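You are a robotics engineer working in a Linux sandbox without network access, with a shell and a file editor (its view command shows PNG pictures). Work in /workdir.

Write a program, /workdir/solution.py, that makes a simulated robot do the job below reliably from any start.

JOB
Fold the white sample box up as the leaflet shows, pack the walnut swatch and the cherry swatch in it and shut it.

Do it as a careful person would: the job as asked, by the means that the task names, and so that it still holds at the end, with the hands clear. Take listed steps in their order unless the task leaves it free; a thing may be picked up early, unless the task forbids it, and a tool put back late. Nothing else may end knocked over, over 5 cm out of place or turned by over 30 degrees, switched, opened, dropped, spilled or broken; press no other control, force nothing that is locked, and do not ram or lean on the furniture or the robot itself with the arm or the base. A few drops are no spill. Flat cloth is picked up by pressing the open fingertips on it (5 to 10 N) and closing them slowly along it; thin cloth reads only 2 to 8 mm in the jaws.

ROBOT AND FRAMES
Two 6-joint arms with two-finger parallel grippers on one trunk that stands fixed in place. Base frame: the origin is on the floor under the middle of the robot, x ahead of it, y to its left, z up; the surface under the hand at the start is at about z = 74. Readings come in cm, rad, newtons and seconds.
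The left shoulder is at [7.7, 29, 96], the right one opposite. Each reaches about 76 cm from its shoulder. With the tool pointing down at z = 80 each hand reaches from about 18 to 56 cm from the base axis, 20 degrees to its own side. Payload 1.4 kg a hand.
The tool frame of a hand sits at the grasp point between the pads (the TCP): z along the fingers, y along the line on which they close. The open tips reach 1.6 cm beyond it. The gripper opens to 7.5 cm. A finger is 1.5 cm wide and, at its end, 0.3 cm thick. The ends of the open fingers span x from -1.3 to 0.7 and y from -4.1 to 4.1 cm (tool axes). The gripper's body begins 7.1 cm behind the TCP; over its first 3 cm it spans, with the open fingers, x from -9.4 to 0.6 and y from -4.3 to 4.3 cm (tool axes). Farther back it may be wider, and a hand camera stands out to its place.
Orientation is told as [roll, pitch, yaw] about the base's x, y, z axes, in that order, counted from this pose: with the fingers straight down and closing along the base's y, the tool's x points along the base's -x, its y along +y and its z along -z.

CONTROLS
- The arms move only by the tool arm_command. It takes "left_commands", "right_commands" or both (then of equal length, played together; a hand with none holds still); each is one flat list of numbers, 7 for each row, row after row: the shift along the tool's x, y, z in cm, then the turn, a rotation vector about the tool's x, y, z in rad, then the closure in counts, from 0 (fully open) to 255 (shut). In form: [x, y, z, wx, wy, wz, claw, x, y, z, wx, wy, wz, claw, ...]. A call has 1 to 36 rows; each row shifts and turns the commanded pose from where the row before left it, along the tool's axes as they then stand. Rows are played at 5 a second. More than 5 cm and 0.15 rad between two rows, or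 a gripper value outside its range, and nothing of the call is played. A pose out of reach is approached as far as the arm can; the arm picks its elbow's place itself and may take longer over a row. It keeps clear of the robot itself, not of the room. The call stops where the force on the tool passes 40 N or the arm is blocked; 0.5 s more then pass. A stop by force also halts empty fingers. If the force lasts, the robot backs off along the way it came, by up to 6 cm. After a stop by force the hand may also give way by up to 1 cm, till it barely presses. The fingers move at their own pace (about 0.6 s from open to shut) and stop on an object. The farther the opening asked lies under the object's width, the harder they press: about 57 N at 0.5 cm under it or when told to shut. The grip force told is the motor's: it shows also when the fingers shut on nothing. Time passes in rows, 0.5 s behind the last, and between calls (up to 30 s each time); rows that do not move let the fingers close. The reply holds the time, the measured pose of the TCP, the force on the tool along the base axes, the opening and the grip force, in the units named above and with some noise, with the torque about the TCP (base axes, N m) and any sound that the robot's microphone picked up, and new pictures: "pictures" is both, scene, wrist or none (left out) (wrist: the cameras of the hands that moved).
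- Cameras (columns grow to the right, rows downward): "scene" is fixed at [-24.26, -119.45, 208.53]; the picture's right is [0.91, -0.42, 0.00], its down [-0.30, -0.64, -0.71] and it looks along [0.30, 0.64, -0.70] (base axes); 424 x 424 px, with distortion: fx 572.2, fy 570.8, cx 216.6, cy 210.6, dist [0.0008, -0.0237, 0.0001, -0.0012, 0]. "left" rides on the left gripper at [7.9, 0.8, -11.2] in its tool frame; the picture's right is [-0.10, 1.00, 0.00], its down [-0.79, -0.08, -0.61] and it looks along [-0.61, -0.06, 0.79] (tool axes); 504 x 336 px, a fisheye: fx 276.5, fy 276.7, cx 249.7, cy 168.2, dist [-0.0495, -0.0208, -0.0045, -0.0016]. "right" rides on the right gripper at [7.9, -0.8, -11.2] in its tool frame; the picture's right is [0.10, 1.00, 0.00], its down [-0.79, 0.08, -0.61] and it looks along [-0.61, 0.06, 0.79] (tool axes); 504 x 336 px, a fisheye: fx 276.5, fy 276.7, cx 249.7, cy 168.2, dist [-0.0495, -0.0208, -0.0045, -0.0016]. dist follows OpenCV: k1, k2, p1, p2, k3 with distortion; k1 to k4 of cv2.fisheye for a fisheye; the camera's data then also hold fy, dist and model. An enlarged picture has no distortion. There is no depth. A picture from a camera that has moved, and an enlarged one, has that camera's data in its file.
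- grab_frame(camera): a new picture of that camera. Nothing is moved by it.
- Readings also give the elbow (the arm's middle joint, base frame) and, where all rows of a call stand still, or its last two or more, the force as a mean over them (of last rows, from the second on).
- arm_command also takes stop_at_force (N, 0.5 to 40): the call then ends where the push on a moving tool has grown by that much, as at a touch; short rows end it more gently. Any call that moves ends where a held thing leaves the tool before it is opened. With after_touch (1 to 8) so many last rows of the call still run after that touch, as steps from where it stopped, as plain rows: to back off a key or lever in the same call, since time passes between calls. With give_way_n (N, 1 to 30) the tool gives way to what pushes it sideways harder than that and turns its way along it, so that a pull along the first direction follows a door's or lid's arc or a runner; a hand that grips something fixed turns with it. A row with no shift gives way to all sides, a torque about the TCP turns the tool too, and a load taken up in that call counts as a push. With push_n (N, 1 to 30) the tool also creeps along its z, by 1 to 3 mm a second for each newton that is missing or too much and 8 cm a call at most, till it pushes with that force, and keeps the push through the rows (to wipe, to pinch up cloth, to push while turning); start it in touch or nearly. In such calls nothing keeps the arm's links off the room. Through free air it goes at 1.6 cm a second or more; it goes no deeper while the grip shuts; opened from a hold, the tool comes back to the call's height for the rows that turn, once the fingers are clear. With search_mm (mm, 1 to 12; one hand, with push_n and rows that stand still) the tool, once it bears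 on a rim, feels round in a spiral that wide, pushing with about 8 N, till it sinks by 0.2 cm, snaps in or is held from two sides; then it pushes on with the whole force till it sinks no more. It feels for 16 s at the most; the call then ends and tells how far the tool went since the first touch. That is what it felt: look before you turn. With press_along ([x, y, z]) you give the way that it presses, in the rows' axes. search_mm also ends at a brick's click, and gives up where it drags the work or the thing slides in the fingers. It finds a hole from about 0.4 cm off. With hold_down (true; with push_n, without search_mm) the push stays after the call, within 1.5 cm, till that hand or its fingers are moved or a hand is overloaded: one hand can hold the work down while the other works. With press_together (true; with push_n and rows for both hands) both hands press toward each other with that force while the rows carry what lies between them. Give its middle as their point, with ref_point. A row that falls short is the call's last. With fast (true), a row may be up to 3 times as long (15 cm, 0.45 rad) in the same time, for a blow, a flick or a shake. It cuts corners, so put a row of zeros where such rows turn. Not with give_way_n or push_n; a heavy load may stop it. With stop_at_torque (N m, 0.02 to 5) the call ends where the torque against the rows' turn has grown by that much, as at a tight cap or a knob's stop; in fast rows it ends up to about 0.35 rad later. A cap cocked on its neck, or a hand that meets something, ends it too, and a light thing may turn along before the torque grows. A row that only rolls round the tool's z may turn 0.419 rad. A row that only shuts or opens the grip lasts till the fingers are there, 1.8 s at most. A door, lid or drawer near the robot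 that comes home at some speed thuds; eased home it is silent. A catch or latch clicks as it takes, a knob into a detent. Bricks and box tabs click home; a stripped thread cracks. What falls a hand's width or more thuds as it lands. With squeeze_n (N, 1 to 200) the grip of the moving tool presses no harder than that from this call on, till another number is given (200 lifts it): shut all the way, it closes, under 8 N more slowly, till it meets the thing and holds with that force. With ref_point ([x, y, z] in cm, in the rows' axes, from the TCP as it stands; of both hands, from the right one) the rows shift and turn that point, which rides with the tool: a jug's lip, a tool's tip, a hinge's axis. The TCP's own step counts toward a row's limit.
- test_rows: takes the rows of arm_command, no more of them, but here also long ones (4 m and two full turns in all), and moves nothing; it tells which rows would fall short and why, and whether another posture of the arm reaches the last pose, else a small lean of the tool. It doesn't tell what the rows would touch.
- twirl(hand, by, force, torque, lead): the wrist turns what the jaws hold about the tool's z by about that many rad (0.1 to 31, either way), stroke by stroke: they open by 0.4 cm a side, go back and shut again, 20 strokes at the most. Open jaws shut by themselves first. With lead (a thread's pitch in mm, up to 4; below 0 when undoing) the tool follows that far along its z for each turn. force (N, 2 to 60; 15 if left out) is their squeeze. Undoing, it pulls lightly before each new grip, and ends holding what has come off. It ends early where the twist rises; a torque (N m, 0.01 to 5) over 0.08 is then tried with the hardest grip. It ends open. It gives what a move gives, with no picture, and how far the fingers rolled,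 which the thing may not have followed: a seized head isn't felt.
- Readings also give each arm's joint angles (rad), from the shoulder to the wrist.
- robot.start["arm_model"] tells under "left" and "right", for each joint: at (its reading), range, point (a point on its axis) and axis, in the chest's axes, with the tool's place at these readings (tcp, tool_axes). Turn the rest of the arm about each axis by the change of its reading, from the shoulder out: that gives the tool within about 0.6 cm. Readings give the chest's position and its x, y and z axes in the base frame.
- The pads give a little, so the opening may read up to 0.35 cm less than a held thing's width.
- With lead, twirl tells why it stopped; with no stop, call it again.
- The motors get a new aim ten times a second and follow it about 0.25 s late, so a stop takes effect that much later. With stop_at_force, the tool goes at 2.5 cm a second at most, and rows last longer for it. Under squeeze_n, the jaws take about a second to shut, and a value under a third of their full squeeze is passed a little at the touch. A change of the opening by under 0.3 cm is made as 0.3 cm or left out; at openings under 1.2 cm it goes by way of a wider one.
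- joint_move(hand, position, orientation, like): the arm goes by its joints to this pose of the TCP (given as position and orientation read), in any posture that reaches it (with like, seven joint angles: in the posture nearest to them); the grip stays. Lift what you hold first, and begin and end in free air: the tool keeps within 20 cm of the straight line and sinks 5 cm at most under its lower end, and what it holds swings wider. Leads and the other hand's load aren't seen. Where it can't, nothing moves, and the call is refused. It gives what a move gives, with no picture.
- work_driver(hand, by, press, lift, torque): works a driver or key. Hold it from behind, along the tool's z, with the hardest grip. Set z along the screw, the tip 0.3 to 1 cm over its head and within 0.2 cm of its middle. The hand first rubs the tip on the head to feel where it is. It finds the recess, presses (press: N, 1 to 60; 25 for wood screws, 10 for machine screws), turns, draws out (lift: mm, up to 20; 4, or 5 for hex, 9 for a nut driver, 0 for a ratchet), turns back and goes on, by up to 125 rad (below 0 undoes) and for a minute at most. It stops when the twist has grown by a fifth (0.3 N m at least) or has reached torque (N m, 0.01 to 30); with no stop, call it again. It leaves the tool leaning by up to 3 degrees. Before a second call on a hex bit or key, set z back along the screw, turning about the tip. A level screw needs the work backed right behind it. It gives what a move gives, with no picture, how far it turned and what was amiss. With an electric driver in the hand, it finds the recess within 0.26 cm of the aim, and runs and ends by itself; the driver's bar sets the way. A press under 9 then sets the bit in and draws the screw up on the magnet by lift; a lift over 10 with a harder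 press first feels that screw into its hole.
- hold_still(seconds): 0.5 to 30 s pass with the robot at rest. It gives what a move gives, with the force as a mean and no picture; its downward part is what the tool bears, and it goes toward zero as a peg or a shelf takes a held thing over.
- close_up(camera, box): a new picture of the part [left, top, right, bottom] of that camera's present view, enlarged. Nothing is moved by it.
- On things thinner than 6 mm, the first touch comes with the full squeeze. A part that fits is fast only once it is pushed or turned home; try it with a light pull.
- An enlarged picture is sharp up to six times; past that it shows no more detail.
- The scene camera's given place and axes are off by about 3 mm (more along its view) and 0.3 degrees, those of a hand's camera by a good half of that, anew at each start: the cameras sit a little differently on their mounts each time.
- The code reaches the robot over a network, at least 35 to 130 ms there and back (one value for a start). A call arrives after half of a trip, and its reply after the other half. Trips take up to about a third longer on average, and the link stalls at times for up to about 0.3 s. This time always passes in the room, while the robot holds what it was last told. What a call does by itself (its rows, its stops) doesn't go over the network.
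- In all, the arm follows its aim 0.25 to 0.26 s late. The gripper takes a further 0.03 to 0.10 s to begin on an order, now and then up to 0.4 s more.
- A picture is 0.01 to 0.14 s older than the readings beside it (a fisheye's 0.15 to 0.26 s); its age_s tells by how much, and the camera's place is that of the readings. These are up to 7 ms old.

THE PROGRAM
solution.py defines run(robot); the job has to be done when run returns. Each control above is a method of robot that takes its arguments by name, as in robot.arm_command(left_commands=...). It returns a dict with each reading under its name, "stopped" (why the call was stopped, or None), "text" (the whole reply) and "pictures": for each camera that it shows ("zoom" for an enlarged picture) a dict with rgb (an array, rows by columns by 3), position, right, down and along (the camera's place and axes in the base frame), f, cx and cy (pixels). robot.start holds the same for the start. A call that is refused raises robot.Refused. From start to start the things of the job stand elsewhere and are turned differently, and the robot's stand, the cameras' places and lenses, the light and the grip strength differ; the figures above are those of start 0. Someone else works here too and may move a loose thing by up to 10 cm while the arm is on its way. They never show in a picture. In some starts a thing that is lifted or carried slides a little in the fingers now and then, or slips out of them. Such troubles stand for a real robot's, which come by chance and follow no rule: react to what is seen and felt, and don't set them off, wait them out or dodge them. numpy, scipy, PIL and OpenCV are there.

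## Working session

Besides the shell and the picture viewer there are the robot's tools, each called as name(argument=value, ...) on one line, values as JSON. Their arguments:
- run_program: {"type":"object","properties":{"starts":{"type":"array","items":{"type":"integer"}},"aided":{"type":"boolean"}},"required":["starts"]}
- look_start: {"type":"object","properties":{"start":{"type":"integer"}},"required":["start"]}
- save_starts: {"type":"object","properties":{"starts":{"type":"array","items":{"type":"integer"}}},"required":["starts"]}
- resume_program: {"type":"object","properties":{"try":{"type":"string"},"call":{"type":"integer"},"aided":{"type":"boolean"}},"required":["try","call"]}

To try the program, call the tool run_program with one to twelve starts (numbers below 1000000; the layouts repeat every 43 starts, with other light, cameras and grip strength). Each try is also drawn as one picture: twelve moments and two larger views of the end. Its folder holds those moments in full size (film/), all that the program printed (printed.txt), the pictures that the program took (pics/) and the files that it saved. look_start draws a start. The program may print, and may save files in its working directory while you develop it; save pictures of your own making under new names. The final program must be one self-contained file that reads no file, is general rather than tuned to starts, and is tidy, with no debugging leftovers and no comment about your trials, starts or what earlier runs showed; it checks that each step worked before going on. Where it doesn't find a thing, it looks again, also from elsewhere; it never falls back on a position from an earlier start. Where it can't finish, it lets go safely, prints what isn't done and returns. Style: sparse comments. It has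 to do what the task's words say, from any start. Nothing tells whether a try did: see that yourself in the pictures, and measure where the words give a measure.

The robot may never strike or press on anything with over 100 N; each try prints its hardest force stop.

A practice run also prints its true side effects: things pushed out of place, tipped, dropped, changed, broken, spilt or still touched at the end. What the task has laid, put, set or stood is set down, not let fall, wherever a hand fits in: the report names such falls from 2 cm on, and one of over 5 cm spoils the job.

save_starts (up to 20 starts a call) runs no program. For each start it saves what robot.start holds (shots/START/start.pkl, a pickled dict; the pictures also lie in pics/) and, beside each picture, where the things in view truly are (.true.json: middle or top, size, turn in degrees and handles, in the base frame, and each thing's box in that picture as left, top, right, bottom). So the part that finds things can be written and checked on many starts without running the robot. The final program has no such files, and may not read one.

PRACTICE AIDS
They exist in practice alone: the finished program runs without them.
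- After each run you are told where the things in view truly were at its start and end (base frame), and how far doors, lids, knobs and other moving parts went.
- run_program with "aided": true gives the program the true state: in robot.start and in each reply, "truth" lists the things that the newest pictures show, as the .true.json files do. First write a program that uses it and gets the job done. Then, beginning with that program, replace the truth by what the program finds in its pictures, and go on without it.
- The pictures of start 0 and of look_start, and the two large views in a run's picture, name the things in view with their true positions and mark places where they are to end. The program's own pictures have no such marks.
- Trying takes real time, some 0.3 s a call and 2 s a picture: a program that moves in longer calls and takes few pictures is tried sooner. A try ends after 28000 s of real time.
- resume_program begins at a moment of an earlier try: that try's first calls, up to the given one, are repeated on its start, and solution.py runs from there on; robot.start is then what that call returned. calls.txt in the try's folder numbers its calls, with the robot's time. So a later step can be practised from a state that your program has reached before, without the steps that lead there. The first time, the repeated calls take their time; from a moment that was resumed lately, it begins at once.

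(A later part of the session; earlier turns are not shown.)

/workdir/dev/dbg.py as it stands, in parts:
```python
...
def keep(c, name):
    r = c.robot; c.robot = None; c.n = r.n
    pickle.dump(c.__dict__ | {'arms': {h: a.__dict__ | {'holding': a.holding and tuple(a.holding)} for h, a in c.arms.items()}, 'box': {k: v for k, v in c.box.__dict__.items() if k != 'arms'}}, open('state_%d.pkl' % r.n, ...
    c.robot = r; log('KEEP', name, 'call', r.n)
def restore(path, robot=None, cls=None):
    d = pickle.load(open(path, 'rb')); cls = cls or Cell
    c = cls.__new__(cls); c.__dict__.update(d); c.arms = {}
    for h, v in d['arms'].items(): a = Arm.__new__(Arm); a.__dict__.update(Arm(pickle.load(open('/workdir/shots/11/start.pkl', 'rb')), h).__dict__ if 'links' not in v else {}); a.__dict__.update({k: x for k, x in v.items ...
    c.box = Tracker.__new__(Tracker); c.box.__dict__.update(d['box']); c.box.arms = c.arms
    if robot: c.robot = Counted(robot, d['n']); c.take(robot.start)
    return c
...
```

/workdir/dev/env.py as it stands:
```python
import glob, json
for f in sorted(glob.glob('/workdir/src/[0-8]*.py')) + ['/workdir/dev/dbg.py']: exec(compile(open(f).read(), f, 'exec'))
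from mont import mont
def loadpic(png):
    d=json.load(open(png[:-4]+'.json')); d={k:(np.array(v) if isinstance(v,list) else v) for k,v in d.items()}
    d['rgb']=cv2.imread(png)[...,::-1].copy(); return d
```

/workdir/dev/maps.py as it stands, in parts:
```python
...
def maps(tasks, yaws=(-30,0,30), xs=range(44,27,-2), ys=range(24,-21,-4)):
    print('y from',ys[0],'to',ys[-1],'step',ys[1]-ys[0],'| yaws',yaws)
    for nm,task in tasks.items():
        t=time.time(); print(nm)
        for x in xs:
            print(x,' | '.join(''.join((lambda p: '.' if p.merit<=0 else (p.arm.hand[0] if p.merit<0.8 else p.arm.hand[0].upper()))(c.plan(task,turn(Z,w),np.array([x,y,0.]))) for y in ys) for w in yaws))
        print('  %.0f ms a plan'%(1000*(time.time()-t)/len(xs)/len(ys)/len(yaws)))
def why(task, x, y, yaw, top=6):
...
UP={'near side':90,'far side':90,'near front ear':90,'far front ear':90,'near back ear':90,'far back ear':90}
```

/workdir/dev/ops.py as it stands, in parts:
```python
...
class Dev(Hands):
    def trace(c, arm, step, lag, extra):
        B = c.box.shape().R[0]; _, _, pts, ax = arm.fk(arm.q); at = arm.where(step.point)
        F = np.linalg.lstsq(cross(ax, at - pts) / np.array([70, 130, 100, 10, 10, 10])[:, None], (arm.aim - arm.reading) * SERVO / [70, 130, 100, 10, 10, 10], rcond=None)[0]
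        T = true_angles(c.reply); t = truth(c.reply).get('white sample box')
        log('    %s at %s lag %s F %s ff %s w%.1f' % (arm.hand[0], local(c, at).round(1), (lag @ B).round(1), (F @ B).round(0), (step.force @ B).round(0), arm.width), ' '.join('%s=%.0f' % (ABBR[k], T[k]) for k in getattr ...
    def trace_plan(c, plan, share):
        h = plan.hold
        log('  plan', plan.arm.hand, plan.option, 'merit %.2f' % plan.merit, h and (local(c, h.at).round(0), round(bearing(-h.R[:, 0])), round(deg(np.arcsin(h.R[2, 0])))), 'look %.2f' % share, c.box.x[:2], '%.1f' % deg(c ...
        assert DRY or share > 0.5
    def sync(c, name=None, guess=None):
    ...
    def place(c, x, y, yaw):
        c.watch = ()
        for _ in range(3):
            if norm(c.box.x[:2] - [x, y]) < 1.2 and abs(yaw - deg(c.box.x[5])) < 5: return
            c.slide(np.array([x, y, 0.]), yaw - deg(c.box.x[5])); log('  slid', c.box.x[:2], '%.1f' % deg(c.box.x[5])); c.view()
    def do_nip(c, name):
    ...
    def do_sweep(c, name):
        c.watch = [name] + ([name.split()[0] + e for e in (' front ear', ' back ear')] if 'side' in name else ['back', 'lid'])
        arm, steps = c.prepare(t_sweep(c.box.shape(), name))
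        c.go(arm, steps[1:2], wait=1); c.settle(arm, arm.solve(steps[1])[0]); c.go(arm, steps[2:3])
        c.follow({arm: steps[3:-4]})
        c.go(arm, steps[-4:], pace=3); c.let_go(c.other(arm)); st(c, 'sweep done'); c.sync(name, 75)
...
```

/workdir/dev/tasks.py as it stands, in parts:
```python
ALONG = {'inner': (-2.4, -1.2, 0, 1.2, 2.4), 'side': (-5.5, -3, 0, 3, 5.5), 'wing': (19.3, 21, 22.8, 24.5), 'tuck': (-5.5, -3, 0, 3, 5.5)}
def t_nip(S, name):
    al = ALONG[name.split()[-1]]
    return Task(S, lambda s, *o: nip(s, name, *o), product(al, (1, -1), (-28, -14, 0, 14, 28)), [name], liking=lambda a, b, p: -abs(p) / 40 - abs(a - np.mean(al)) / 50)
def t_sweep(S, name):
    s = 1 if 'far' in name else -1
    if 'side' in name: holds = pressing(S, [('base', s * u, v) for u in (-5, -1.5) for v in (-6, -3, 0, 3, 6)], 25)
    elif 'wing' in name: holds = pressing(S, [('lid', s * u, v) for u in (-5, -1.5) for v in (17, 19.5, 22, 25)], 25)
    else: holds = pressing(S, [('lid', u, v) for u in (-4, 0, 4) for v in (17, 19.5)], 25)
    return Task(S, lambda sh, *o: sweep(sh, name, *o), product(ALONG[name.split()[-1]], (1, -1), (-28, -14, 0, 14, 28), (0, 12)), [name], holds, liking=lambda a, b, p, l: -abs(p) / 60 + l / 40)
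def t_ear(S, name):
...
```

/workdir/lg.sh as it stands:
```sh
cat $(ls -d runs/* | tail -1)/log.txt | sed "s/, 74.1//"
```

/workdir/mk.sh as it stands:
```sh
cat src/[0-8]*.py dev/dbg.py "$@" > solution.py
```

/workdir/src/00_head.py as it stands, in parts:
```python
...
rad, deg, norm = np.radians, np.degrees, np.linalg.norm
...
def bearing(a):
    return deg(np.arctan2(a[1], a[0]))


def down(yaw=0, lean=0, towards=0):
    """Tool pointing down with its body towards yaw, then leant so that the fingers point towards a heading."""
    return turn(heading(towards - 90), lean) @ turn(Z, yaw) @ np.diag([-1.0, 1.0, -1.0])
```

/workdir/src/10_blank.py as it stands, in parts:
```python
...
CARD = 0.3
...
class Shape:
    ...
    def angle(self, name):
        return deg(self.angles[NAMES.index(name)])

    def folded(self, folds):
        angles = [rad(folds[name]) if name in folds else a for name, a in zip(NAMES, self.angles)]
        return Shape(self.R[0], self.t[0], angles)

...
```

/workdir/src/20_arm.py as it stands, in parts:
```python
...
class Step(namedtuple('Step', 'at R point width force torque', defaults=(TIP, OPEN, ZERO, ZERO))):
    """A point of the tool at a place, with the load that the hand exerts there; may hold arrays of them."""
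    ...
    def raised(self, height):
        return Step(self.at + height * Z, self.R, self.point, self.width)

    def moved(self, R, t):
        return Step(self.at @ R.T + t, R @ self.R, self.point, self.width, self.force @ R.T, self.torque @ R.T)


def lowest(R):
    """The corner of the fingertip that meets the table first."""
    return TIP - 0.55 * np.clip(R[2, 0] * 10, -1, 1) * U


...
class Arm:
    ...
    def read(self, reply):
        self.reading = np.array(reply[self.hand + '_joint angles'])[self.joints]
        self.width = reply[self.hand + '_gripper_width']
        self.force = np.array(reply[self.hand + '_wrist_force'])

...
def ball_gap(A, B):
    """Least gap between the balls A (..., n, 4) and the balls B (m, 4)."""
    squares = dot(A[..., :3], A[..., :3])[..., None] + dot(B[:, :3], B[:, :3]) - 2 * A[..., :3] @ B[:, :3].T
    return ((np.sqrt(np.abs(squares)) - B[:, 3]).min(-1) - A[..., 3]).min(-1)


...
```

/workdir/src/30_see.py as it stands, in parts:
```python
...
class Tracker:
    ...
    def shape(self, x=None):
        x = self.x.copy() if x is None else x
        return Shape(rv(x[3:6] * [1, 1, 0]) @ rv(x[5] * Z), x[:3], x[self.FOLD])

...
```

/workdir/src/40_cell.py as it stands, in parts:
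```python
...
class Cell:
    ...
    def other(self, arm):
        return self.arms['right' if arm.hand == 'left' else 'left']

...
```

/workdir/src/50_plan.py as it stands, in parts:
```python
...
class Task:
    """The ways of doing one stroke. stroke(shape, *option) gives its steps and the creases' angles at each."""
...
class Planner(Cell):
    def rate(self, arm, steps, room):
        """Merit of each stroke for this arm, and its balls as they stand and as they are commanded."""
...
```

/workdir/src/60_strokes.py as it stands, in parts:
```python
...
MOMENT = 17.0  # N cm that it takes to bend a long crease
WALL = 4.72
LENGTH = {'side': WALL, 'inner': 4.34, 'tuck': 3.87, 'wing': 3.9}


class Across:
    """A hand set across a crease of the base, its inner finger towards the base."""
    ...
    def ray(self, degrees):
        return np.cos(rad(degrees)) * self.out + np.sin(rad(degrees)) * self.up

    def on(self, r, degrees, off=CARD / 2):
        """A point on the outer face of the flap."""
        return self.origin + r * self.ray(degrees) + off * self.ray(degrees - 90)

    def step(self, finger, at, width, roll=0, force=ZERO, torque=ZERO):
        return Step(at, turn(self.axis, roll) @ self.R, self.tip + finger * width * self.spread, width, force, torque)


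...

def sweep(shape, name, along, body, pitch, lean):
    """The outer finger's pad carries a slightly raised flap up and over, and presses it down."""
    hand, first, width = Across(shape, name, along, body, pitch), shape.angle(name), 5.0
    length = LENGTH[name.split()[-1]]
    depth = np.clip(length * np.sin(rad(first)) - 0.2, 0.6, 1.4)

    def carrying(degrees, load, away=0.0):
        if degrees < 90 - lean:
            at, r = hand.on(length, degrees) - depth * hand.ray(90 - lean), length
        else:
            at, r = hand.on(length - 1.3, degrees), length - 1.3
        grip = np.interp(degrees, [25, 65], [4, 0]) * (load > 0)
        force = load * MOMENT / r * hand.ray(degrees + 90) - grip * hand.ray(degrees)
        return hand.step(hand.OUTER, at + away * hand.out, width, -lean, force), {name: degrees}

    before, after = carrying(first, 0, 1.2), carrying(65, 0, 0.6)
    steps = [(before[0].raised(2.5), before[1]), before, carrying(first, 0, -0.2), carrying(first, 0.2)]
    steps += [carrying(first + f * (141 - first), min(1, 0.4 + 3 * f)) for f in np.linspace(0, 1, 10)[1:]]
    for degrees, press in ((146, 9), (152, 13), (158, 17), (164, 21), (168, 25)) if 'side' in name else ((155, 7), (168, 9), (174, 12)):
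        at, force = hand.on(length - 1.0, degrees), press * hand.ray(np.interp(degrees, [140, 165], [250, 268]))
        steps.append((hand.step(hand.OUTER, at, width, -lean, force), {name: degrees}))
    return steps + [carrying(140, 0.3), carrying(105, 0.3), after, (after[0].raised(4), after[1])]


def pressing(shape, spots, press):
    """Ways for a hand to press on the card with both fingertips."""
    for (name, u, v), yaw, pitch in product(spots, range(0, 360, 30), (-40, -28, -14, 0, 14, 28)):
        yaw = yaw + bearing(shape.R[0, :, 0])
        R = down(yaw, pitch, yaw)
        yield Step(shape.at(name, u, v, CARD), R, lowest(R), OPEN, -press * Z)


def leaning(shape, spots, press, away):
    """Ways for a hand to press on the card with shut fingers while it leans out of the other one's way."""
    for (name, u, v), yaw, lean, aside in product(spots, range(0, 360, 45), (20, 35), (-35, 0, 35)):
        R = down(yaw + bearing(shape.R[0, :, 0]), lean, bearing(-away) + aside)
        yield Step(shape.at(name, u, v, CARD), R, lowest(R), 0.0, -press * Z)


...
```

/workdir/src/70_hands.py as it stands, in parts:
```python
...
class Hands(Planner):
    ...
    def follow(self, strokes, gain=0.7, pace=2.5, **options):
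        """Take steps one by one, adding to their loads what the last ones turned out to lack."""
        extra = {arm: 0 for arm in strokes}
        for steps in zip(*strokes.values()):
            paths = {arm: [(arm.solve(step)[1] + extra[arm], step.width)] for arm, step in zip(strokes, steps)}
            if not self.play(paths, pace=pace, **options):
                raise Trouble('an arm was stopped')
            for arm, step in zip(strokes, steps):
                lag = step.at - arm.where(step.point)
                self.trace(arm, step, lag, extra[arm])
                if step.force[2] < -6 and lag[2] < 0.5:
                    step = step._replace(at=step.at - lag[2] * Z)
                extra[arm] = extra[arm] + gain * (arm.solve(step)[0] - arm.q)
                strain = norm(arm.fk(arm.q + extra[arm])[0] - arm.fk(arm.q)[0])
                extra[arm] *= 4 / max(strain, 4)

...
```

```bash
cd /workdir && sh lg.sh | sed 's/FS=.*NBE=[0-9]*//'
```

```text
look 0.7272727272727273 [39.03  5.15]
#346 over [ 0.7 -7.5  6.2] w0.00 [ 1.  1. -1.] [89.6, 77.0, 101.9, 88.7, 89.7] [39.0, 5.4]
#347 F5 [ 0.1 -7.7  5.2] w0.00 [-0. -1.  4.] [89.5, 79.0, 99.9, 88.7, 89.7] [39.0, 5.4]
   !! heard: click, click
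#348 F10 [ 0.1 -7.8  5.1] w0.00 [-0.  0.  8.] [89.5, 80.6, 98.4, 88.7, 89.7] [39.0, 5.4]
#349 F16 [ 0.1 -7.7  5. ] w0.00 [-1. -1. 15.] [89.5, 80.7, 98.3, 88.7, 89.7] [39.0, 5.4]
#350 F24 [ 0.1 -7.7  4.9] w0.00 [ 0. -0. 22.] [89.6, 88.0, 91.2, 89.1, 89.7] [39.0, 5.4]
#351 F30 [-0.1 -7.6  4.7] w0.00 [ 0.  1. 27.] [89.7, 90.9, 88.3, 89.3, 89.7] [39.0, 5.4]
#352 out [ 0.1 -7.8  7.4] w0.00 [ 0. -0. -0.] [89.4, 91.0, 88.2, 89.3, 89.7] [39.0, 5.4]
KEEP seated call 352
    r at [-0.4 -3.4  0.2] lag [-0.1 -0.4  0.1] F [-1. -3. -8.] ff [-0. -4. -9.] w4.9  (38.7, 2.8, -1.0)
    r at [-0.8 -7.5  0.2] lag [-0.1 -0.1  0.1] F [-1. -3. -9.] ff [-0. -4. -9.] w4.9  (38.2, 0.1, -2.0)
    r at [ -1.3 -11.5   0.2] lag [-0.   0.1  0.1] F [-1. -3. -9.] ff [-0. -4. -9.] w4.9  (37.7, -2.6, -3.0)
    r at [ -2.1 -15.4   0.1] lag [0.3 0.2 0.2] F [-1. -3. -8.] ff [-0. -4. -9.] w4.9  (36.9, -6.4, -3.0)
  slid [ 36.72 -10.24] -0.8
  view 0.69 [36.48 -7.69] -2.9 [36.9, -6.4] -3.0
    r at [ 0.6 -2.   0.1] lag [ 0.  -0.2  0.2] F [ 1. -3. -8.] ff [ 1. -3. -9.] w5.0  (37.3, -8.1, -3.0)
  slid [36.98 -9.77] -2.9
  view 0.71 [37.02 -9.06] -2.4 [37.3, -8.1] -3.0
#375   front=89 top=91 inner=88  (37.3, -8.1, -3.0, 0)
KEEP placed call 375
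  plan left (21, 1, -14) merit 0.11 None look 0.89 [36.73 -8.57] -3.1
#382 shut l [ 9.2 20.7  0.4] w4.42 F[ 0  1 27] front=89 top=91  (37.6, -8.1, 74.2, -3.0, 0)
#383 up l [ 9.4 20.6  0.4] w3.50 F[ 3  0 21] front=89 top=91  (37.6, -8.1, 74.2, -3.0, 0)
#384 nip done  front=89 top=91 inner=88  (37.4, -8.3, 74.2, -2.0, 0)
  plan left (24.5, -1, 0, 12) merit 0.30 (array([-5., 17.,  0.]), 147, 14) look 0.97 [36.63 -8.73] -2.8
    l at [12.6 24.6  0.5] lag [ 0.2 -0.1 -0.3] F [-4. -0. -0.] ff [-4.  0. -0.] w5.1 FW=22 back=-0 lid=0 (37.4, -8.3, -2.0)
    l at [12.5 24.7  0.7] lag [-0.  -0.2  0.4] F [-5.  0.  2.] ff [-5. -0.  1.] w5.1 FW=26 back=-0 lid=0 (37.4, -8.3, -2.0)
    l at [12.2 24.6  1.5] lag [-0.2 -0.1  0.4] F [-5. -0.  2.] ff [-5. -0.  2.] w5.1 FW=37 back=-0 lid=0 (37.4, -8.3, -2.0)
    l at [11.3 24.7  2.3] lag [-0.1 -0.2  0.2] F [-4.  0.  3.] ff [-4. -0.  2.] w5.1 FW=55 back=-0 lid=0 (37.4, -8.3, -2.0)
    l at [10.1 24.6  2.9] lag [ 0.3 -0.1  0.1] F [-4. -0.  2.] ff [-4.  0.  1.] w5.1 FW=74 back=-0 lid=0 (37.4, -8.3, -2.0)
    l at [ 8.2 24.7  2.9] lag [ 1.3 -0.2 -0.2] F [-5. -0.  0.] ff [-7.  0.  1.] w5.1 FW=112 back=-0 lid=0 (37.4, -8.3, -2.0)
    l at [ 7.5 24.6  2.6] lag [ 1.4 -0.1  0.2] F [-4. -1. -0.] ff [-6.  0. -1.] w5.1 FW=127 back=-0 lid=0 (37.4, -8.3, -2.0)
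    l at [ 7.2 24.7  2.3] lag [ 1.1 -0.2  0.3] F [-3. -1. -1.] ff [-6.  0. -3.] w5.1 FW=134 back=-0 lid=0 (37.4, -8.3, -2.0)
    l at [ 7.  24.7  2.2] lag [ 0.7 -0.2  0.1] F [-2. -1. -3.] ff [-5. -0. -4.] w5.1 FW=137 back=-0 lid=0 (37.4, -8.3, -2.0)
    l at [ 6.9 24.7  1.8] lag [ 0.3 -0.2  0.1] F [-1. -1. -4.] ff [-4. -0. -5.] w5.1 FW=145 back=-0 lid=0 (37.4, -8.3, -2.0)
    l at [ 9.1 24.1  1.4] lag [-2.5  0.4  0.1] F [-0. -0. -3.] ff [-1.  0. -7.] w5.1 FW=98 back=-0 lid=0 (37.4, -8.3, -2.0)
    l at [ 9.4 24.3  0.9] lag [-3.   0.2  0. ] F [-2. -0. -4.] ff [-0. -0. -9.] w5.1 FW=85 back=-0 lid=0 (37.4, -8.3, -2.0)
    l at [ 9.4 24.3  0.6] lag [-3.1  0.2  0. ] F [-4.  0. -5.] ff [ -0.  -0. -12.] w5.1 FW=85 back=-0 lid=0 (37.4, -8.3, -2.0)
#411 sweep done  top=91 inner=88  (37.4, -8.3, 74.2, -2.0, 0)
KEEP far wing call 411
```

```bash
cd /workdir; python3 - <<'E'
s=open('src/60_strokes.py').read()
s=s.replace("""    length = LENGTH[name.split()[-1]]
    depth""","""    length, moment = LENGTH[name.split()[-1]], MOMENT * (1 if 'side' in name else 0.75)
    depth""").replace("force = load * MOMENT / r","force = load * moment / r")
s=s.replace("""((155, 7), (168, 9), (174, 12)):
        at, force = hand.on(length - 1.0, degrees), press * hand.ray(np.interp(degrees, [140, 165], [250, 268]))""","""((152, 6), (163, 7), (172, 9), (175, 12)):
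        at, force = hand.on(length - 1.0, degrees), press * hand.ray(np.interp(degrees, [140, 165, 175], [250, 268, 268] if 'side' in name else [228, 250, 260]))""")
open('src/60_strokes.py','w').write(s)
s=open('src/70_hands.py').read()
s=s.replace("extra[arm] = extra[arm] + gain *","extra[arm] = 0.7 * extra[arm] + gain *")
open('src/70_hands.py','w').write(s)
E
cat > dev/e27.py <<'E'
def run(robot):
    c = restore('/workdir/runs/050_start11/state_411.pkl', robot, Dev)
    c.do_sweep('far wing'); keep(c, 'far wing')
    c.place(37, -15, 0); keep(c, 'placed')
    c.do_nip('tuck'); assert c.box.angle('tuck') > 8
    c.do_sweep('tuck'); keep(c, 'tuck')
    c.place(43, -11, 0); keep(c, 'placed')
    c.do_nip('near wing'); assert c.box.angle('near wing') > 8
    c.do_sweep('near wing'); keep(c, 'near wing')
E
sh mk.sh dev/tasks.py dev/ops.py dev/e27.py && python3 - 050_start11/state_411.pkl < dev/dry.py; grep plan /tmp/dry/log.txt
```

```text
27
lines;
  plan left (24.5, -1, 0, 12) merit 0.36 (array([-5., 17.,  0.]), 147, 14) look 0.00 [36.63 -8.73] -2.8
  plan left (-3, 1, 0) merit 1.50 None look 0.00 [ 36.96 -15.69] -2.8Traceback (most recent call last):
  File "<stdin>", line 35, in <module>
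  File "/workdir/solution.py", line 1230, in run
    c.do_sweep('tuck'); keep(c, 'tuck')
    ~~~~~~~~~~^^^^^^^^
  File "/workdir/solution.py", line 1195, in do_sweep
    arm, steps = c.prepare(t_sweep(c.box.shape(), name))
                 ~~~~~~~~~^^^^^^^^^^^^^^^^^^^^^^^^^^^^^^
  File "/workdir/solution.py", line 992, in prepare
    raise Trouble('out of reach')
<run_path>.Trouble: out of reach
```

```bash
cd /workdir && python3 - <<'E'
s=open('dev/tasks.py').read()
s=s.replace("else: holds = pressing(S, [('lid', u, v) for u in (-4, 0, 4) for v in (17, 19.5)], 25)","else: holds = leaning(S, [('lid', 0, v) for v in (16.5, 19.5)], 25, -S.R[0, :, 1])")
s=s.replace("product(ALONG[name.split()[-1]], (1, -1), (-28, -14, 0, 14, 28), (0, 12)), [name], holds","product((-2, 0, 2) if name == 'tuck' else ALONG[name.split()[-1]], (1, -1), (-28, -14, 0, 14, 28), (0, 12)), [name], holds")
open('dev/tasks.py','w').write(s)
exec(open('dev/maps.py').read())
F=dict(UP,front=90,top=90,inner=90); S=S0.folded(F)
maps({'sweep tuck':t_sweep(S.folded({'tuck':15}),'tuck'),'sweep tuck, far wing up':t_sweep(S.folded({'tuck':15,'far wing':92}),'tuck'),
 'nip tuck, wings up':t_nip(S.folded({'near wing':92,'far wing':92}),'tuck')},yaws=(0,30),xs=range(47,30,-3),ys=range(8,-29,-4))
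E
```

```text
y from 8 to -28 step -4 | yaws (0, 30)
sweep tuck
47 .......... | ......llll
44 .......... | .....lllll
41 .......... | ......llll
38 .......... | ......llll
35 .......... | ..........
32 .......... | ..........
  132 ms a plan
sweep tuck, far wing up
47 .......... | ..........
44 .......... | .....lllll
41 .......... | ......llll
38 .......... | ......llll
35 .......... | ..........
32 .......... | ..........
  105 ms a plan
nip tuck, wings up
47 LLLLLLLl.r | llLLllrRRR
44 LLLLLLLLlr | llllll.rrr
41 LLLLLLLLLR | llllll.rrr
38 LLLLLLLLLR | lllllll.rr
35 LLLLLLLLRR | ll........
32 llllllllrr | ..........
  9 ms a plan
```

```bash
cd /workdir && python3 - <<'E'
exec(open('dev/maps.py').read())
F=dict(UP,front=90,top=90,inner=90); S=S0.folded(F)
t=t_sweep(S.folded({'tuck':15}),'tuck')
why(t,37,-11,0,4); why(t,37,-20,0,2)
for arm in c.arms.values():
    g,m,b=c.rate(arm,t.holds.moved(np.eye(3),np.array([37,-11,0.])),t.hold_room); print(arm.hand,len(g),m.max(initial=0),(m>0.5).sum())
E
```

```text
5.62 left (2, 1, 0, 12) card 5.8 joint 7.1 (step 20 j3) strain 5.6 (8) platform 9.2
5.61 left (0, 1, 0, 12) card 5.8 joint 7.6 (step 20 j3) strain 5.6 (8) platform 7.3
5.51 left (2, 1, 0, 0) card 6.0 joint 6.4 (step 20 j3) strain 5.5 (9) platform 9.5
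5.47 left (0, 1, 0, 0) card 6.0 joint 6.8 (step 20 j3) strain 5.5 (9) platform 7.6
plan -1 holds 59
5.33 left (2, 1, 0, 12) card 5.8 joint 6.9 (step 20 j3) strain 5.3 (8) platform 9.1
5.29 left (0, 1, 0, 12) card 5.8 joint 7.4 (step 20 j3) strain 5.3 (8) platform 7.2
plan -1 holds 59
left 26 1.5 26
right 43 1.2725842186522769 4
```

```bash
cd /workdir && python3 - <<'E'
exec(open('dev/maps.py').read())
F=dict(UP,front=90,top=90,inner=90); S=S0.folded(F).folded({'tuck':15,'far wing':92})
def mk(al, holds): return Task(S, lambda sh, *o: sweep(sh, 'tuck', *o), product(al, (1, -1), (-28, -14, 0, 14, 28), (0, 12)), ['tuck'], holds, liking=lambda a, b, p, l: -abs(p) / 60 + l / 40)
sp=[('lid', u, v) for u in (-4.5,0,4.5) for v in (16,18)]
def tilted(shape, spots, press, away):
    for (name, u, v), yaw, lean in product(spots, range(0, 360, 30), (12, 25)):
        R = down(yaw + bearing(shape.R[0, :, 0]), lean, bearing(-away))
        yield Step(shape.at(name, u, v, CARD), R, lowest(R), 0.0, -press * Z)
maps({'press20':mk((-5.5,-3,0,3,5.5),pressing(S,sp,20)),'lean20':mk((-5.5,-3,0,3,5.5),leaning(S,sp,20,-S.R[0,:,1]))},yaws=(0,30),xs=range(47,30,-3),ys=range(8,-29,-4))
E
```

```text
y from 8 to -28 step -4 | yaws (0, 30)
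press20
47 .....lllll | ....llllll
44 ....llllll | .lllllllll
41 ....llllll | .llllllllL
38 ....llllll | ....llllll
35 ...lllllll | .....lllll
32 ...lllllll | ..........
  150 ms a plan
lean20
47 ....lllllL | ..llllllll
44 ....llllLL | .lllllllll
41 ...lllllll | llllllllll
38 ...lllllll | llllllllll
35 ...lllllll | .lllllllll
32 ..llllllll | ..........
  141 ms a plan
```

```bash
cd /workdir && python3 - <<'E'
s=open('dev/tasks.py').read()
s=s.replace("else: holds = leaning(S, [('lid', 0, v) for v in (16.5, 19.5)], 25, -S.R[0, :, 1])","else: holds = pressing(S, [('lid', u, v) for u in (-4.5, 0, 4.5) for v in (16, 18)], 20)")
s=s.replace("(-2, 0, 2) if name == 'tuck' else ","").replace("(17, 19.5, 22, 25)], 25)","(17, 19.5, 22, 25)], 20)")
open('dev/tasks.py','w').write(s)
E
sed -i 's/c.place(37, -15, 0)/c.place(42.5, -11, 0)/; /c.place(43, -11, 0)/d' dev/e27.py; sh mk.sh dev/tasks.py dev/ops.py dev/e27.py && python3 - 050_start11/state_411.pkl < dev/dry.py; grep plan /tmp/dry/log.txt
```

```text
48
lines;
  plan left (22.8, -1, 0, 12) merit 1.26 (array([-5., 19.,  0.]), 147, 14) look 0.00 [36.63 -8.73] -2.8
  plan left (-3, 1, 0) merit 1.50 None look 0.00 [ 43.16 -11.27] -2.8
  plan left (3, 1, 0, 12) merit 0.08 (array([-0., 16.,  0.]), -63, 14) look 0.00 [ 43.16 -11.27] -2.8
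  plan left (24.5, -1, 14) merit 1.41 None look 0.00 [ 43.16 -11.27] -2.8Traceback (most recent call last):
  File "<stdin>", line 35, in <module>
  File "/workdir/solution.py", line 1232, in run
    c.do_sweep('near wing'); keep(c, 'near wing')
    ~~~~~~~~~~^^^^^^^^^^^^^
  File "/workdir/solution.py", line 1195, in do_sweep
    arm, steps = c.prepare(t_sweep(c.box.shape(), name))
                 ~~~~~~~~~^^^^^^^^^^^^^^^^^^^^^^^^^^^^^^
  File "/workdir/solution.py", line 992, in prepare
    raise Trouble('out of reach')
<run_path>.Trouble: out of reach
```

```bash
cd /workdir && cat > dev/e27.py <<'E'
def run(robot):
    c = restore('/workdir/runs/050_start11/state_411.pkl', robot, Dev)
    c.do_sweep('far wing'); keep(c, 'far wing')
    c.place(43, -10.5, 2); keep(c, 'placed')
    c.do_nip('near wing'); assert c.box.angle('near wing') > 8
    c.do_sweep('near wing'); keep(c, 'near wing')
    c.do_nip('tuck'); assert c.box.angle('tuck') > 8
    c.do_sweep('tuck'); keep(c, 'tuck')
E
sh mk.sh dev/tasks.py dev/ops.py dev/e27.py && python3 - 050_start11/state_411.pkl < dev/dry.py; grep plan /tmp/dry/log.txt
python3 - <<'E'
exec(open('dev/maps.py').read())
F=dict(UP,front=90,top=90,inner=90); S=S0.folded(F)
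maps({'sweep near':t_sweep(S.folded({'near wing':15,'far wing':92}),'near wing'),'sweep tuck':t_sweep(S.folded({'near wing':92,'far wing':92,'tuck':15}),'tuck')},yaws=(-5,5,15),xs=range(47,37,-2),ys=range(-4,-25,-3))
E
```

```text
29
lines;
  plan left (22.8, -1, 0, 12) merit 1.26 (array([-5., 19.,  0.]), 147, 14) look 0.00 [36.63 -8.73] -2.8
  plan left (24.5, -1, 0) merit 1.20 None look 0.00 [ 43.37 -10.71] 1.8
y from -4 to -22 step -3 | yaws (-5, 5, 15)
sweep near
47 ....... | ..rr... | rrrrrrR
45 ...l... | ...rrr. | rrrrrrR
43 ...l... | ...rr.. | .....rr
41 ..ll... | rrr.... | .....rr
39 ..ll... | ....... | .......
  221 ms a plan
sweep tuck
47 ...llll | ...llll | ..lllll
45 ...llll | ..lllll | .llllll
43 ..lllll | .llllll | lllllll
41 ..lllll | .llllll | lllllll
39 .llllll | lllllll | lllllll
  184 ms a planTraceback (most recent call last):
  File "<stdin>", line 35, in <module>
  File "/workdir/solution.py", line 1230, in run
    c.do_sweep('near wing'); keep(c, 'near wing')
    ~~~~~~~~~~^^^^^^^^^^^^^
  File "/workdir/solution.py", line 1195, in do_sweep
    arm, steps = c.prepare(t_sweep(c.box.shape(), name))
                 ~~~~~~~~~^^^^^^^^^^^^^^^^^^^^^^^^^^^^^^
  File "/workdir/solution.py", line 992, in prepare
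    raise Trouble('out of reach')
<run_path>.Trouble: out of reach
```

```bash
cd /workdir && python3 - <<'E'
exec(open('dev/maps.py').read())
F=dict(UP,front=90,top=90,inner=90); S=S0.folded(F).folded({'near wing':15,'far wing':92})
t=t_sweep(S,'near wing')
why(t,43,-16,0,8)
R,tt=np.eye(3),np.array([43,-16,0.])
for arm in c.arms.values():
    good,merit,balls=c.rate(arm,t.steps.moved(R,tt),t.room)
    ways,firm,bodies=c.rate(c.other(arm),t.holds.moved(R,tt),t.hold_room)
    print(arm.hand,'workers',(merit>0).sum(),'holders',(firm>0).sum(),len(t.holds.at))
    res=[]
    for i in np.flatnonzero(merit>0):
        g=np.min([ball_gap(b,a[1::2].reshape(-1,4)) for a,b in zip(balls[:,i],bodies[:,:,0])],0)-0.8
        both=np.minimum(np.minimum(g,firm),merit[i]); j=both.argmax(); h=Step(*(a[ways[j],0] for a in t.holds))
        res.append((both[j],t.options[good[i]],g[j],firm[j],merit[i],h.at.round(0)[:2],round(bearing(-h.R[:,0])),round(deg(np.arcsin(h.R[2,0])))))
    for r in sorted(res,key=lambda r:-r[0])[:3]: print('  %.2f'%r[0],r[1],'apart %.2f firm %.2f work %.2f'%r[2:5],*r[5:])
E
```

```text
5.16 right (21, 1, 0, 12) card 5.8 joint 5.7 (step 16 j2) strain 5.2 (8) platform 5.2
5.16 right (19.3, 1, 0, 12) card 5.8 joint 6.3 (step 20 j3) strain 5.2 (8) platform 5.2
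4.85 left (24.5, -1, 0, 12) card 5.8 joint 8.8 (step 20 j3) strain 4.9 (8) platform 5.2
4.79 left (24.5, -1, 0, 0) card 6.0 joint 6.7 (step 20 j3) strain 4.8 (9) platform 6.7
4.69 left (19.3, -1, 14, 0) card 4.7 joint 8.3 (step 20 j3) strain 4.7 (9) platform 6.7
4.63 left (21, -1, 14, 0) card 4.7 joint 8.5 (step 20 j3) strain 4.6 (9) platform 6.7
4.62 right (22.8, 1, 14, 12) card 4.8 joint 8.2 (step 15 j2) strain 4.6 (16) platform 4.7
4.62 left (21, -1, 14, 12) card 4.7 joint 8.5 (step 1 j2) strain 4.6 (8) platform 4.7
plan 0.07000224352857809 holds 251
left workers 40 holders 51 251
  0.59 (24.5, 1, -28, 0) apart 2.23 firm 0.71 work 0.59 [ 5. 17.] 0 -14
  0.40 (24.5, 1, -28, 12) apart 2.63 firm 0.71 work 0.40 [ 5. 17.] 0 -14
  -0.67 (24.5, -1, 28, 12) apart -0.67 firm 0.42 work 1.50 [ 5. 17.] 30 -14
right workers 23 holders 119 251
  0.07 (19.3, 1, 28, 12) apart 0.07 firm 0.91 work 1.50 [ 5. 25.] -30 0
  -1.33 (21, 1, 28, 12) apart -1.33 firm 0.91 work 1.36 [ 5. 25.] -30 0
  -2.00 (19.3, 1, 28, 0) apart -2.00 firm 0.12 work 0.83 [ 2. 25.] 90 28
```

```bash
cd /workdir && python3 - <<'E'
s=open('src/60_strokes.py').read()
old=s[s.index('def sweep('):s.index('def pressing(')]
new='''def sweep(shape, name, along, body, pitch, leans):
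    """The outer finger's pad carries a slightly raised flap up and over, and presses it down."""
    hand, first, kind = Across(shape, name, along, body, pitch), shape.angle(name), name.split()[-1]
    length, moment = LENGTH[kind], MOMENT * (1 if kind == 'side' else 0.75)
    depth = np.clip(length * np.sin(rad(first)) - 0.2, 0.6, 1.4)

    def posture(degrees):
        return np.interp(degrees, [30, 80], [5, 3]), -np.interp(degrees, [30, 110], leans)

    def carrying(degrees, load, away=0.0):
        width, roll = posture(degrees)
        if degrees < 90 + roll:
            at, r = hand.on(length, degrees) - depth * hand.ray(90 + roll), length
        else:
            at, r = hand.on(length - 1.3, degrees), length - 1.3
        grip = np.interp(degrees, [25, 65], [4, 0]) * (load > 0)
        force = load * moment / r * hand.ray(degrees + 90) - grip * hand.ray(degrees)
        return hand.step(hand.OUTER, at + away * hand.out, width, roll, force), {name: degrees}

    before, after = carrying(first, 0, 1.2), carrying(65, 0, 0.6)
    steps = [(before[0].raised(2.5), before[1]), before, carrying(first, 0, -0.2), carrying(first, 0.2)]
    steps += [carrying(first + f * (141 - first), min(1, 0.4 + 3 * f)) for f in np.linspace(0, 1, 10)[1:]]
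    for degrees, press, way in PRESSING[kind == 'side']:
        steps.append((hand.step(hand.OUTER, hand.on(length - 1.0, degrees), *posture(degrees), press * hand.ray(way)),
                      {name: degrees}))
    return steps + [carrying(140, 0.3), carrying(105, 0.3), after, (after[0].raised(4), after[1])]


'''
s=s.replace(old,new).replace("'wing': 3.9}\n","""'wing': 3.9}
PRESSING = {True: ((146, 9, 254), (152, 13, 259), (158, 17, 263), (164, 21, 267), (168, 25, 268)),
            False: ((152, 6, 239), (163, 7, 248), (172, 9, 257), (175, 12, 260))}  # angle, force, its direction
""")
open('src/60_strokes.py','w').write(s)
s=open('dev/tasks.py').read()
s=s.replace("(-28, -14, 0, 14, 28), (0, 12)), [name], holds, liking=lambda a, b, p, l: -abs(p) / 60 + l / 40)","(-28, -14, 0, 14, 28), ((0, 0), (12, 12), (12, 32))), [name], holds, liking=lambda a, b, p, l: -abs(p) / 60 + l[0] / 40)")
open('dev/tasks.py','w').write(s)
exec(open('dev/maps.py').read())
F=dict(UP,front=90,top=90,inner=90); S=S0.folded(F)
maps({'sweep near':t_sweep(S.folded({'near wing':15,'far wing':92}),'near wing'),'sweep far':t_sweep(S.folded({'far wing':15}),'far wing'),'sweep tuck':t_sweep(S.folded({'near wing':92,'far wing':92,'tuck':15}),'tuck')},yaws=(-15,0,15,30),xs=range(47,31,-3),ys=range(0,-25,-4))
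E
```

```text
y from 0 to -24 step -4 | yaws (-15, 0, 15, 30)
sweep near
47 ..r..lL | rrr.... | RRRrrrr | rrrrrrR
44 rrrrLLl | rrrr... | rrrrrrR | .rrrrrr
41 rrrLLLl | rrRl... | .....rr | .......
38 rrlLLL. | ..LLrll | ....... | .......
35 rrLLLLl | ....... | ....... | .......
32 .LLLLLL | ....... | ....... | .......
  124 ms a plan
sweep far
47 ....... | ..lll.. | .lLLLLL | LLLLLLL
44 ....... | ..lLLLr | llLLLLR | LLLLLLL
41 .....rr | .lLLLLL | lLLLLLL | llLlLLL
38 ....rrr | lLLLLLR | LLLLLlL | .llllll
35 .llLLRR | llLLllr | LL.llll | ......l
32 llLRRRL | ...rrrL | ....... | .......
  122 ms a plan
sweep tuck
47 ....LLL | ..LLLLL | lLLLLLL | LLLLLLL
44 ...LLLL | ..LLLLL | lLLLLLL | LLLLLLL
41 ..lLLLL | .LLLLLL | lLLLLLL | lllllll
38 .lLLLLL | .LLLLLL | lLLLLLL | lllllll
35 .lLLLLL | lLLLLLL | LLlllll | lllllll
32 lLLLLLL | LLLLLLL | lllllll | .......
  83 ms a plan
```

```bash
cd /workdir && sed -i 's/c.place(43, -10.5, 2)/c.place(42.5, -9, -2)/' dev/e27.py; sh mk.sh dev/tasks.py dev/ops.py dev/e27.py && python3 - 050_start11/state_411.pkl < dev/dry.py; grep plan /tmp/dry/log.txt
```

```text
65
lines;
  plan left (24.5, -1, 0, (12, 12)) merit 1.26 (array([-5., 19.,  0.]), 147, 14) look 0.00 [36.63 -8.73] -2.8
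  plan left (24.5, -1, 14) merit 1.50 None look 0.00 [43.19 -9.1 ] -2.8
  plan right (19.3, 1, 28, (12, 32)) merit 0.68 (array([ 5., 25.,  0.]), -33, 0) look 0.00 [43.19 -9.1 ] -2.8
  plan left (-3, 1, 0) merit 1.50 None look 0.00 [43.19 -9.1 ] -2.8
  plan left (3, 1, 0, (12, 32)) merit 1.46 (array([-5., 16.,  0.]), -33, -28) look 0.00 [43.19 -9.1 ] -2.8
```

resume_program(try="050_start11", call=411, aided=true)

```text
start 11: the program crashed; ended at 687 s after 37 calls; force stops 0; side effects: none; picture: runs/051_start11/film.png
truly, at the start (base frame, cm): white sample box middle [41.9, 12.7, 74.1], turned -3.0 degrees; walnut swatch middle [37.3, -25.7, 74.8], turned -38.0 degrees; white sample box inside top [41.9, 12.9, 74.3], turned -3.0 degrees; cherry swatch middle [58.8, -20.7, 74.8], turned 63.0 degrees; white sample box left side middle [29.9, 13.2, 74.1], turned to 0.0 degrees (shut 90.0, open 0.0); white sample box left front ear middle [29.5, 2.5, 74.1], turned to -0.0 degrees (shut 90.0, open 0.0); white sample box left back ear middle [30.4, 23.7, 74.1], turned to 0.0 degrees (shut 90.0, open 0.0); white sample box front wall middle [41.5, 2.2, 74.1], turned to -0.0 degrees (shut 90.0, open 0.0); white sample box back wall middle [42.4, 23.2, 74.1], turned to -0.0 degrees (shut 90.0, open 0.0); white sample box wall top middle [41.3, -0.5, 74.1], turned to -0.0 degrees (shut 90.0, open 0.0); white sample box inner wall middle [41.2, -3.2, 74.1], turned to 0.0 degrees (shut 90.0, open 0.0); white sample box left lid wing middle [31.9, 34.0, 74.1], turned to 0.0 degrees (shut 90.0, open 0.0); white sample box right side middle [53.9, 12.1, 74.1], turned to 0.0 degrees (shut 90.0, open 0.0); white sample box lid middle [42.8,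 33.2, 74.1], turned to 0.0 degrees (shut 90.0, open 0.0); white sample box right front ear middle [53.4, 1.4, 74.1], turned to -0.0 degrees (shut 90.0, open 0.0); white sample box right back ear middle [54.4, 22.6, 74.1], turned to 0.0 degrees (shut 90.0, open 0.0)
truly, at the end (base frame, cm): white sample box middle [41.8, -8.4, 74.1], turned 0.0 degrees; walnut swatch middle [37.3, -25.7, 74.8], turned -38.0 degrees; white sample box inside top [41.8, -8.3, 74.3], turned 0.0 degrees; cherry swatch middle [58.8, -20.7, 74.8], turned 63.0 degrees; white sample box left back ear middle [34.8, -0.5, 76.5], turned to 88.2 degrees (shut 90.0, open 0.0); white sample box right back ear middle [48.8, -0.7, 76.5], turned to 90.3 degrees (shut 90.0, open 0.0); white sample box back wall middle [41.8, 2.1, 74.1], turned to 0.0 degrees (shut 90.0, open 0.0); white sample box left side middle [32.1, -8.4, 76.5], turned to 89.6 degrees (shut 90.0, open 0.0); white sample box wall top middle [41.8, -16.3, 78.8], turned to 90.8 degrees (shut 90.0, open 0.0); white sample box right side middle [51.5, -8.5, 76.5], turned to 89.3 degrees (shut 90.0, open 0.0); white sample box inner wall middle [41.8, -15.9, 76.5], turned to 88.3 degrees (shut 90.0, open 0.0); white sample box front wall middle [41.8, -16.6, 76.5], turned to 89.4 degrees (shut 90.0, open 0.0); white sample box left front ear middle [35.0, -16.3, 76.5], turned to 89.6 degrees (shut 90.0, open 0.0); white sample box lid middle [41.8, 12.1, 74.1], turned to -0.0 degrees (shut 90.0, open 0.0); white sample box right lid wing middle [50.9, 12.4, 75.9], turned to 95.1 degrees (shut 90.0, open 0.0); white sample box left lid wing middle [30.8, 12.4, 74.2], turned to 0.4 degrees (shut 90.0, open 0.0)
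truly, parts that move: white sample box left side turns from 90 (shut) to 0 (open) degrees: 0 at the start, 0 to 89.7 on the way, 89.6 at the end; white sample box left front ear turns from 90 (shut) to 0 (open) degrees: -0 at the start, -0 to 89.6 on the way, 89.6 at the end; white sample box left back ear turns from 90 (shut) to 0 (open) degrees: 0 at the start, 0 to 88.5 on the way, 88.2 at the end; white sample box front wall turns from 90 (shut) to 0 (open) degrees: -0 at the start, -0 to 89.7 on the way, 89.4 at the end; white sample box back wall turns from 90 (shut) to 0 (open) degrees: -0 at the start, -0.1 to 0.2 on the way, 0 at the end; white sample box wall top turns from 90 (shut) to 0 (open) degrees: -0 at the start, -0 to 91 on the way, 90.8 at the end; white sample box inner wall turns from 90 (shut) to 0 (open) degrees: 0 at the start, 0 to 101.9 on the way, 88.3 at the end; white sample box left lid wing turns from 90 (shut) to 0 (open) degrees: 0 at the start, 0 to 0.4 on the way, 0.4 at the end
Traceback (most recent call last):
  File "solution.py", line 1234, in run
    c.place(42.5, -9, -2); keep(c, 'placed')
    ~~~~~~~^^^^^^^^^^^^^^
  File "solution.py", line 1189, in place
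    c.slide(np.array([x, y, 0.]), yaw - deg(c.box.x[5])); log('  slid', c.box.x[:2], '%.1f' % deg(c.box.x[5])); c.view()
                                                                                                                ~~~~~~^^
  File "solution.py", line 1184, in view
    log('  view %.2f' % sh, c.box.x[:2], '%.1f' % deg(c.box.x[5]), t['centre'][:2], t['yaw']); assert DRY or sh > 0.6
                                                                                                      ^^^^^^^^^^^^^^^
AssertionError
```

```bash
cd /workdir && sh lg.sh | sed 's/FS=.*NBE=[0-9]*//; s/front=.. top=.. inner=..//; s/back=-*0 lid=-*0//'
```

```text
  plan left (24.5, -1, 0, (12, 12)) merit 1.26 (array([-5., 20.,  0.]), 147, 14) look 0.87 [36.6  -8.75] -2.8
    l at [ 9.6 24.7  1.8] lag [ 0.5 -0.2  0.7] F [-1.  1.  3.] ff [-1. -0.  0.] w3.1 FW=80  (37.4, -8.2, -2.0)
    l at [ 8.9 24.7  2.2] lag [ 0.8 -0.2  0.5] F [-3.  0.  3.] ff [-4.  0.  0.] w3.1 FW=100  (37.4, -8.2, -2.0)
    l at [ 8.3 24.7  2.5] lag [ 1.1 -0.2  0.2] F [-3. -0.  2.] ff [-5.  0.  0.] w3.1 FW=112  (37.4, -8.2, -2.0)
    l at [ 8.1 24.7  2.5] lag [ 1.  -0.2  0.2] F [-3.  0.  1.] ff [-5.  0. -1.] w3.1 FW=115  (37.4, -8.2, -2.0)
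    l at [ 8.  24.7  2.6] lag [ 0.7 -0.2  0.1] F [-3. -0.  0.] ff [-5.  0. -1.] w3.1 FW=118  (37.4, -8.2, -2.0)
    l at [ 7.6 24.7  2.3] lag [ 0.7 -0.2  0.3] F [-2. -0. -1.] ff [-5.  0. -2.] w3.1 FW=126  (37.4, -8.2, -2.0)
    l at [ 7.7 24.6  2.4] lag [ 0.4 -0.1  0.1] F [-2. -0. -1.] ff [-4.  0. -2.] w3.1 FW=126  (37.4, -8.2, -2.0)
    l at [ 7.2 24.7  2. ] lag [ 0.6 -0.2  0.3] F [-2. -0. -1.] ff [-4.  0. -3.] w3.1 FW=137  (37.4, -8.2, -2.0)
    l at [ 7.2 24.6  1.9] lag [ 0.3 -0.1  0.2] F [-2. -0. -2.] ff [-4.  0. -3.] w3.1 FW=138  (37.4, -8.2, -2.0)
    l at [ 7.1 24.6  1.8] lag [ 0.2 -0.1  0.1] F [-2. -0. -2.] ff [-3.  0. -4.] w3.1 FW=143  (37.4, -8.2, -2.0)
    l at [ 6.7 24.7  1.2] lag [ 0.  -0.2  0.4] F [-2.  0. -3.] ff [-3.  0. -5.] w3.1 FW=158  (37.4, -8.2, -2.0)
    l at [ 6.6 24.7  0.8] lag [-0.1 -0.2  0.4] F [-3.  0. -3.] ff [-3.  0. -6.] w3.1 FW=170  (37.4, -8.2, -2.0)
    l at [ 6.5 24.7  0.6] lag [-0.2 -0.2  0.1] F [-2. -0. -7.] ff [-2.  0. -9.] w3.1 FW=172  (37.4, -8.2, -2.0)
    l at [ 6.5 24.7  0.6] lag [-0.2 -0.2 -0.1] F [ -2.  -1. -11.] ff [ -2.   0. -12.] w3.1 FW=172  (37.4, -8.2, -2.0)
#438 sweep done  top=91 inner=88  (37.4, -8.2, 74.2, -2.0, 0)
KEEP far wing call 438
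    r at [ 2.7 -0.   0.1] lag [0.2 0.  0.2] F [ 4.  0. -7.] ff [ 4.  0. -9.] w5.0  (39.5, -8.3, -1.0)
    r at [ 5.9 -0.1  0. ] lag [0.  0.2 0.3] F [ 3.  0. -7.] ff [ 4.  0. -9.] w5.0  (41.8, -8.4, 0.0)
  slid [42.48 -9.15] -2.8
  view 0.60 [41.5  -9.23] 1.0 [41.8, -8.4] 0.0
```

```bash
cd /workdir; sed -i 's/assert DRY or sh > 0.6/assert DRY or sh > 0.4/; s/assert DRY or share > 0.5/assert DRY or share > 0.4/' dev/ops.py; sed -i "s#050_start11/state_411#051_start11/state_438#; /do_sweep('far wing')/d" dev/e27.py; sed -i "s/        log('    %s at %s lag/        if getattr(c, 'verbose', 0): log('    %s at %s lag/" dev/ops.py; sh mk.sh dev/tasks.py dev/ops.py dev/e27.py
```

```text
(no output)
```

resume_program(try="051_start11", call=438, aided=true)

```text
start 11: the program ran to its end; ended at 797 s after 83 calls; force stops 0; side effects: none; picture: runs/052_start11/film.png
truly, at the start (base frame, cm): white sample box middle [41.9, 12.7, 74.1], turned -3.0 degrees; walnut swatch middle [37.3, -25.7, 74.8], turned -38.0 degrees; white sample box inside top [41.9, 12.9, 74.3], turned -3.0 degrees; cherry swatch middle [58.8, -20.7, 74.8], turned 63.0 degrees; white sample box left side middle [29.9, 13.2, 74.1], turned to 0.0 degrees (shut 90.0, open 0.0); white sample box left front ear middle [29.5, 2.5, 74.1], turned to -0.0 degrees (shut 90.0, open 0.0); white sample box left back ear middle [30.4, 23.7, 74.1], turned to 0.0 degrees (shut 90.0, open 0.0); white sample box front wall middle [41.5, 2.2, 74.1], turned to -0.0 degrees (shut 90.0, open 0.0); white sample box back wall middle [42.4, 23.2, 74.1], turned to -0.0 degrees (shut 90.0, open 0.0); white sample box wall top middle [41.3, -0.5, 74.1], turned to -0.0 degrees (shut 90.0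, open 0.0); white sample box inner wall middle [41.2, -3.2, 74.1], turned to 0.0 degrees (shut 90.0, open 0.0); white sample box left lid wing middle [31.9, 34.0, 74.1], turned to 0.0 degrees (shut 90.0, open 0.0); white sample box right side middle [53.9, 12.1, 74.1], turned to 0.0 degrees (shut 90.0, open 0.0); white sample box lid middle [42.8, 33.2, 74.1], turned to 0.0 degrees (shut 90.0, open 0.0); white sample box right front ear middle [53.4, 1.4, 74.1], turned to -0.0 degrees (shut 90.0, open 0.0); white sample box right back ear middle [54.4, 22.6, 74.1], turned to 0.0 degrees (shut 90.0, open 0.0)
truly, at the end (base frame, cm): white sample box middle [42.2, -8.5, 74.2], turned 1.0 degrees; walnut swatch middle [37.3, -25.7, 74.8], turned -38.0 degrees; white sample box inside top [42.2, -8.4, 74.3], turned 1.0 degrees; cherry swatch middle [58.8, -20.7, 74.8], turned 63.0 degrees; white sample box left lid wing middle [32.8, 12.2, 76.0], turned to 93.0 degrees (shut 90.0, open 0.0); white sample box lid flap middle [41.9, 19.5, 76.1], turned to 93.0 degrees (shut 90.0, open 0.0); white sample box left back ear middle [35.1, -0.7, 76.5], turned to 88.1 degrees (shut 90.0, open 0.0); white sample box back wall middle [42.1, 2.0, 74.2], turned to -0.1 degrees (shut 90.0, open 0.0); white sample box lid middle [42.0, 12.0, 74.1], turned to 0.1 degrees (shut 90.0, open 0.0); white sample box right lid wing middle [51.0, 12.4, 75.9], turned to 95.0 degrees (shut 90.0, open 0.0); white sample box right back ear middle [49.1, -0.6, 76.5], turned to 90.1 degrees (shut 90.0, open 0.0); white sample box left side middle [32.5, -8.7, 76.5], turned to 89.6 degrees (shut 90.0, open 0.0); white sample box right side middle [51.9, -8.4, 76.5], turned to 89.2 degrees (shut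 90.0, open 0.0); white sample box inner wall middle [42.3, -16.0, 76.5], turned to 88.4 degrees (shut 90.0, open 0.0); white sample box wall top middle [42.3, -16.4, 78.8], turned to 90.7 degrees (shut 90.0, open 0.0); white sample box front wall middle [42.3, -16.7, 76.5], turned to 89.4 degrees (shut 90.0, open 0.0)
truly, parts that move: white sample box left side turns from 90 (shut) to 0 (open) degrees: 0 at the start, 0 to 89.6 on the way, 89.6 at the end; white sample box left front ear turns from 90 (shut) to 0 (open) degrees: -0 at the start, -0 to 89.6 on the way, 89.6 at the end; white sample box left back ear turns from 90 (shut) to 0 (open) degrees: 0 at the start, 0 to 88.3 on the way, 88.1 at the end; white sample box front wall turns from 90 (shut) to 0 (open) degrees: -0 at the start, -0 to 89.4 on the way, 89.4 at the end; white sample box back wall turns from 90 (shut) to 0 (open) degrees: -0 at the start, -0.1 to 0.1 on the way, -0.1 at the end; white sample box wall top turns from 90 (shut) to 0 (open) degrees: -0 at the start, -0 to 90.8 on the way, 90.7 at the end; white sample box inner wall turns from 90 (shut) to 0 (open) degrees: 0 at the start, 0 to 88.4 on the way, 88.4 at the end; white sample box left lid wing turns from 90 (shut) to 0 (open) degrees: 0 at the start, 0 to 172 on the way, 93 at the end
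```

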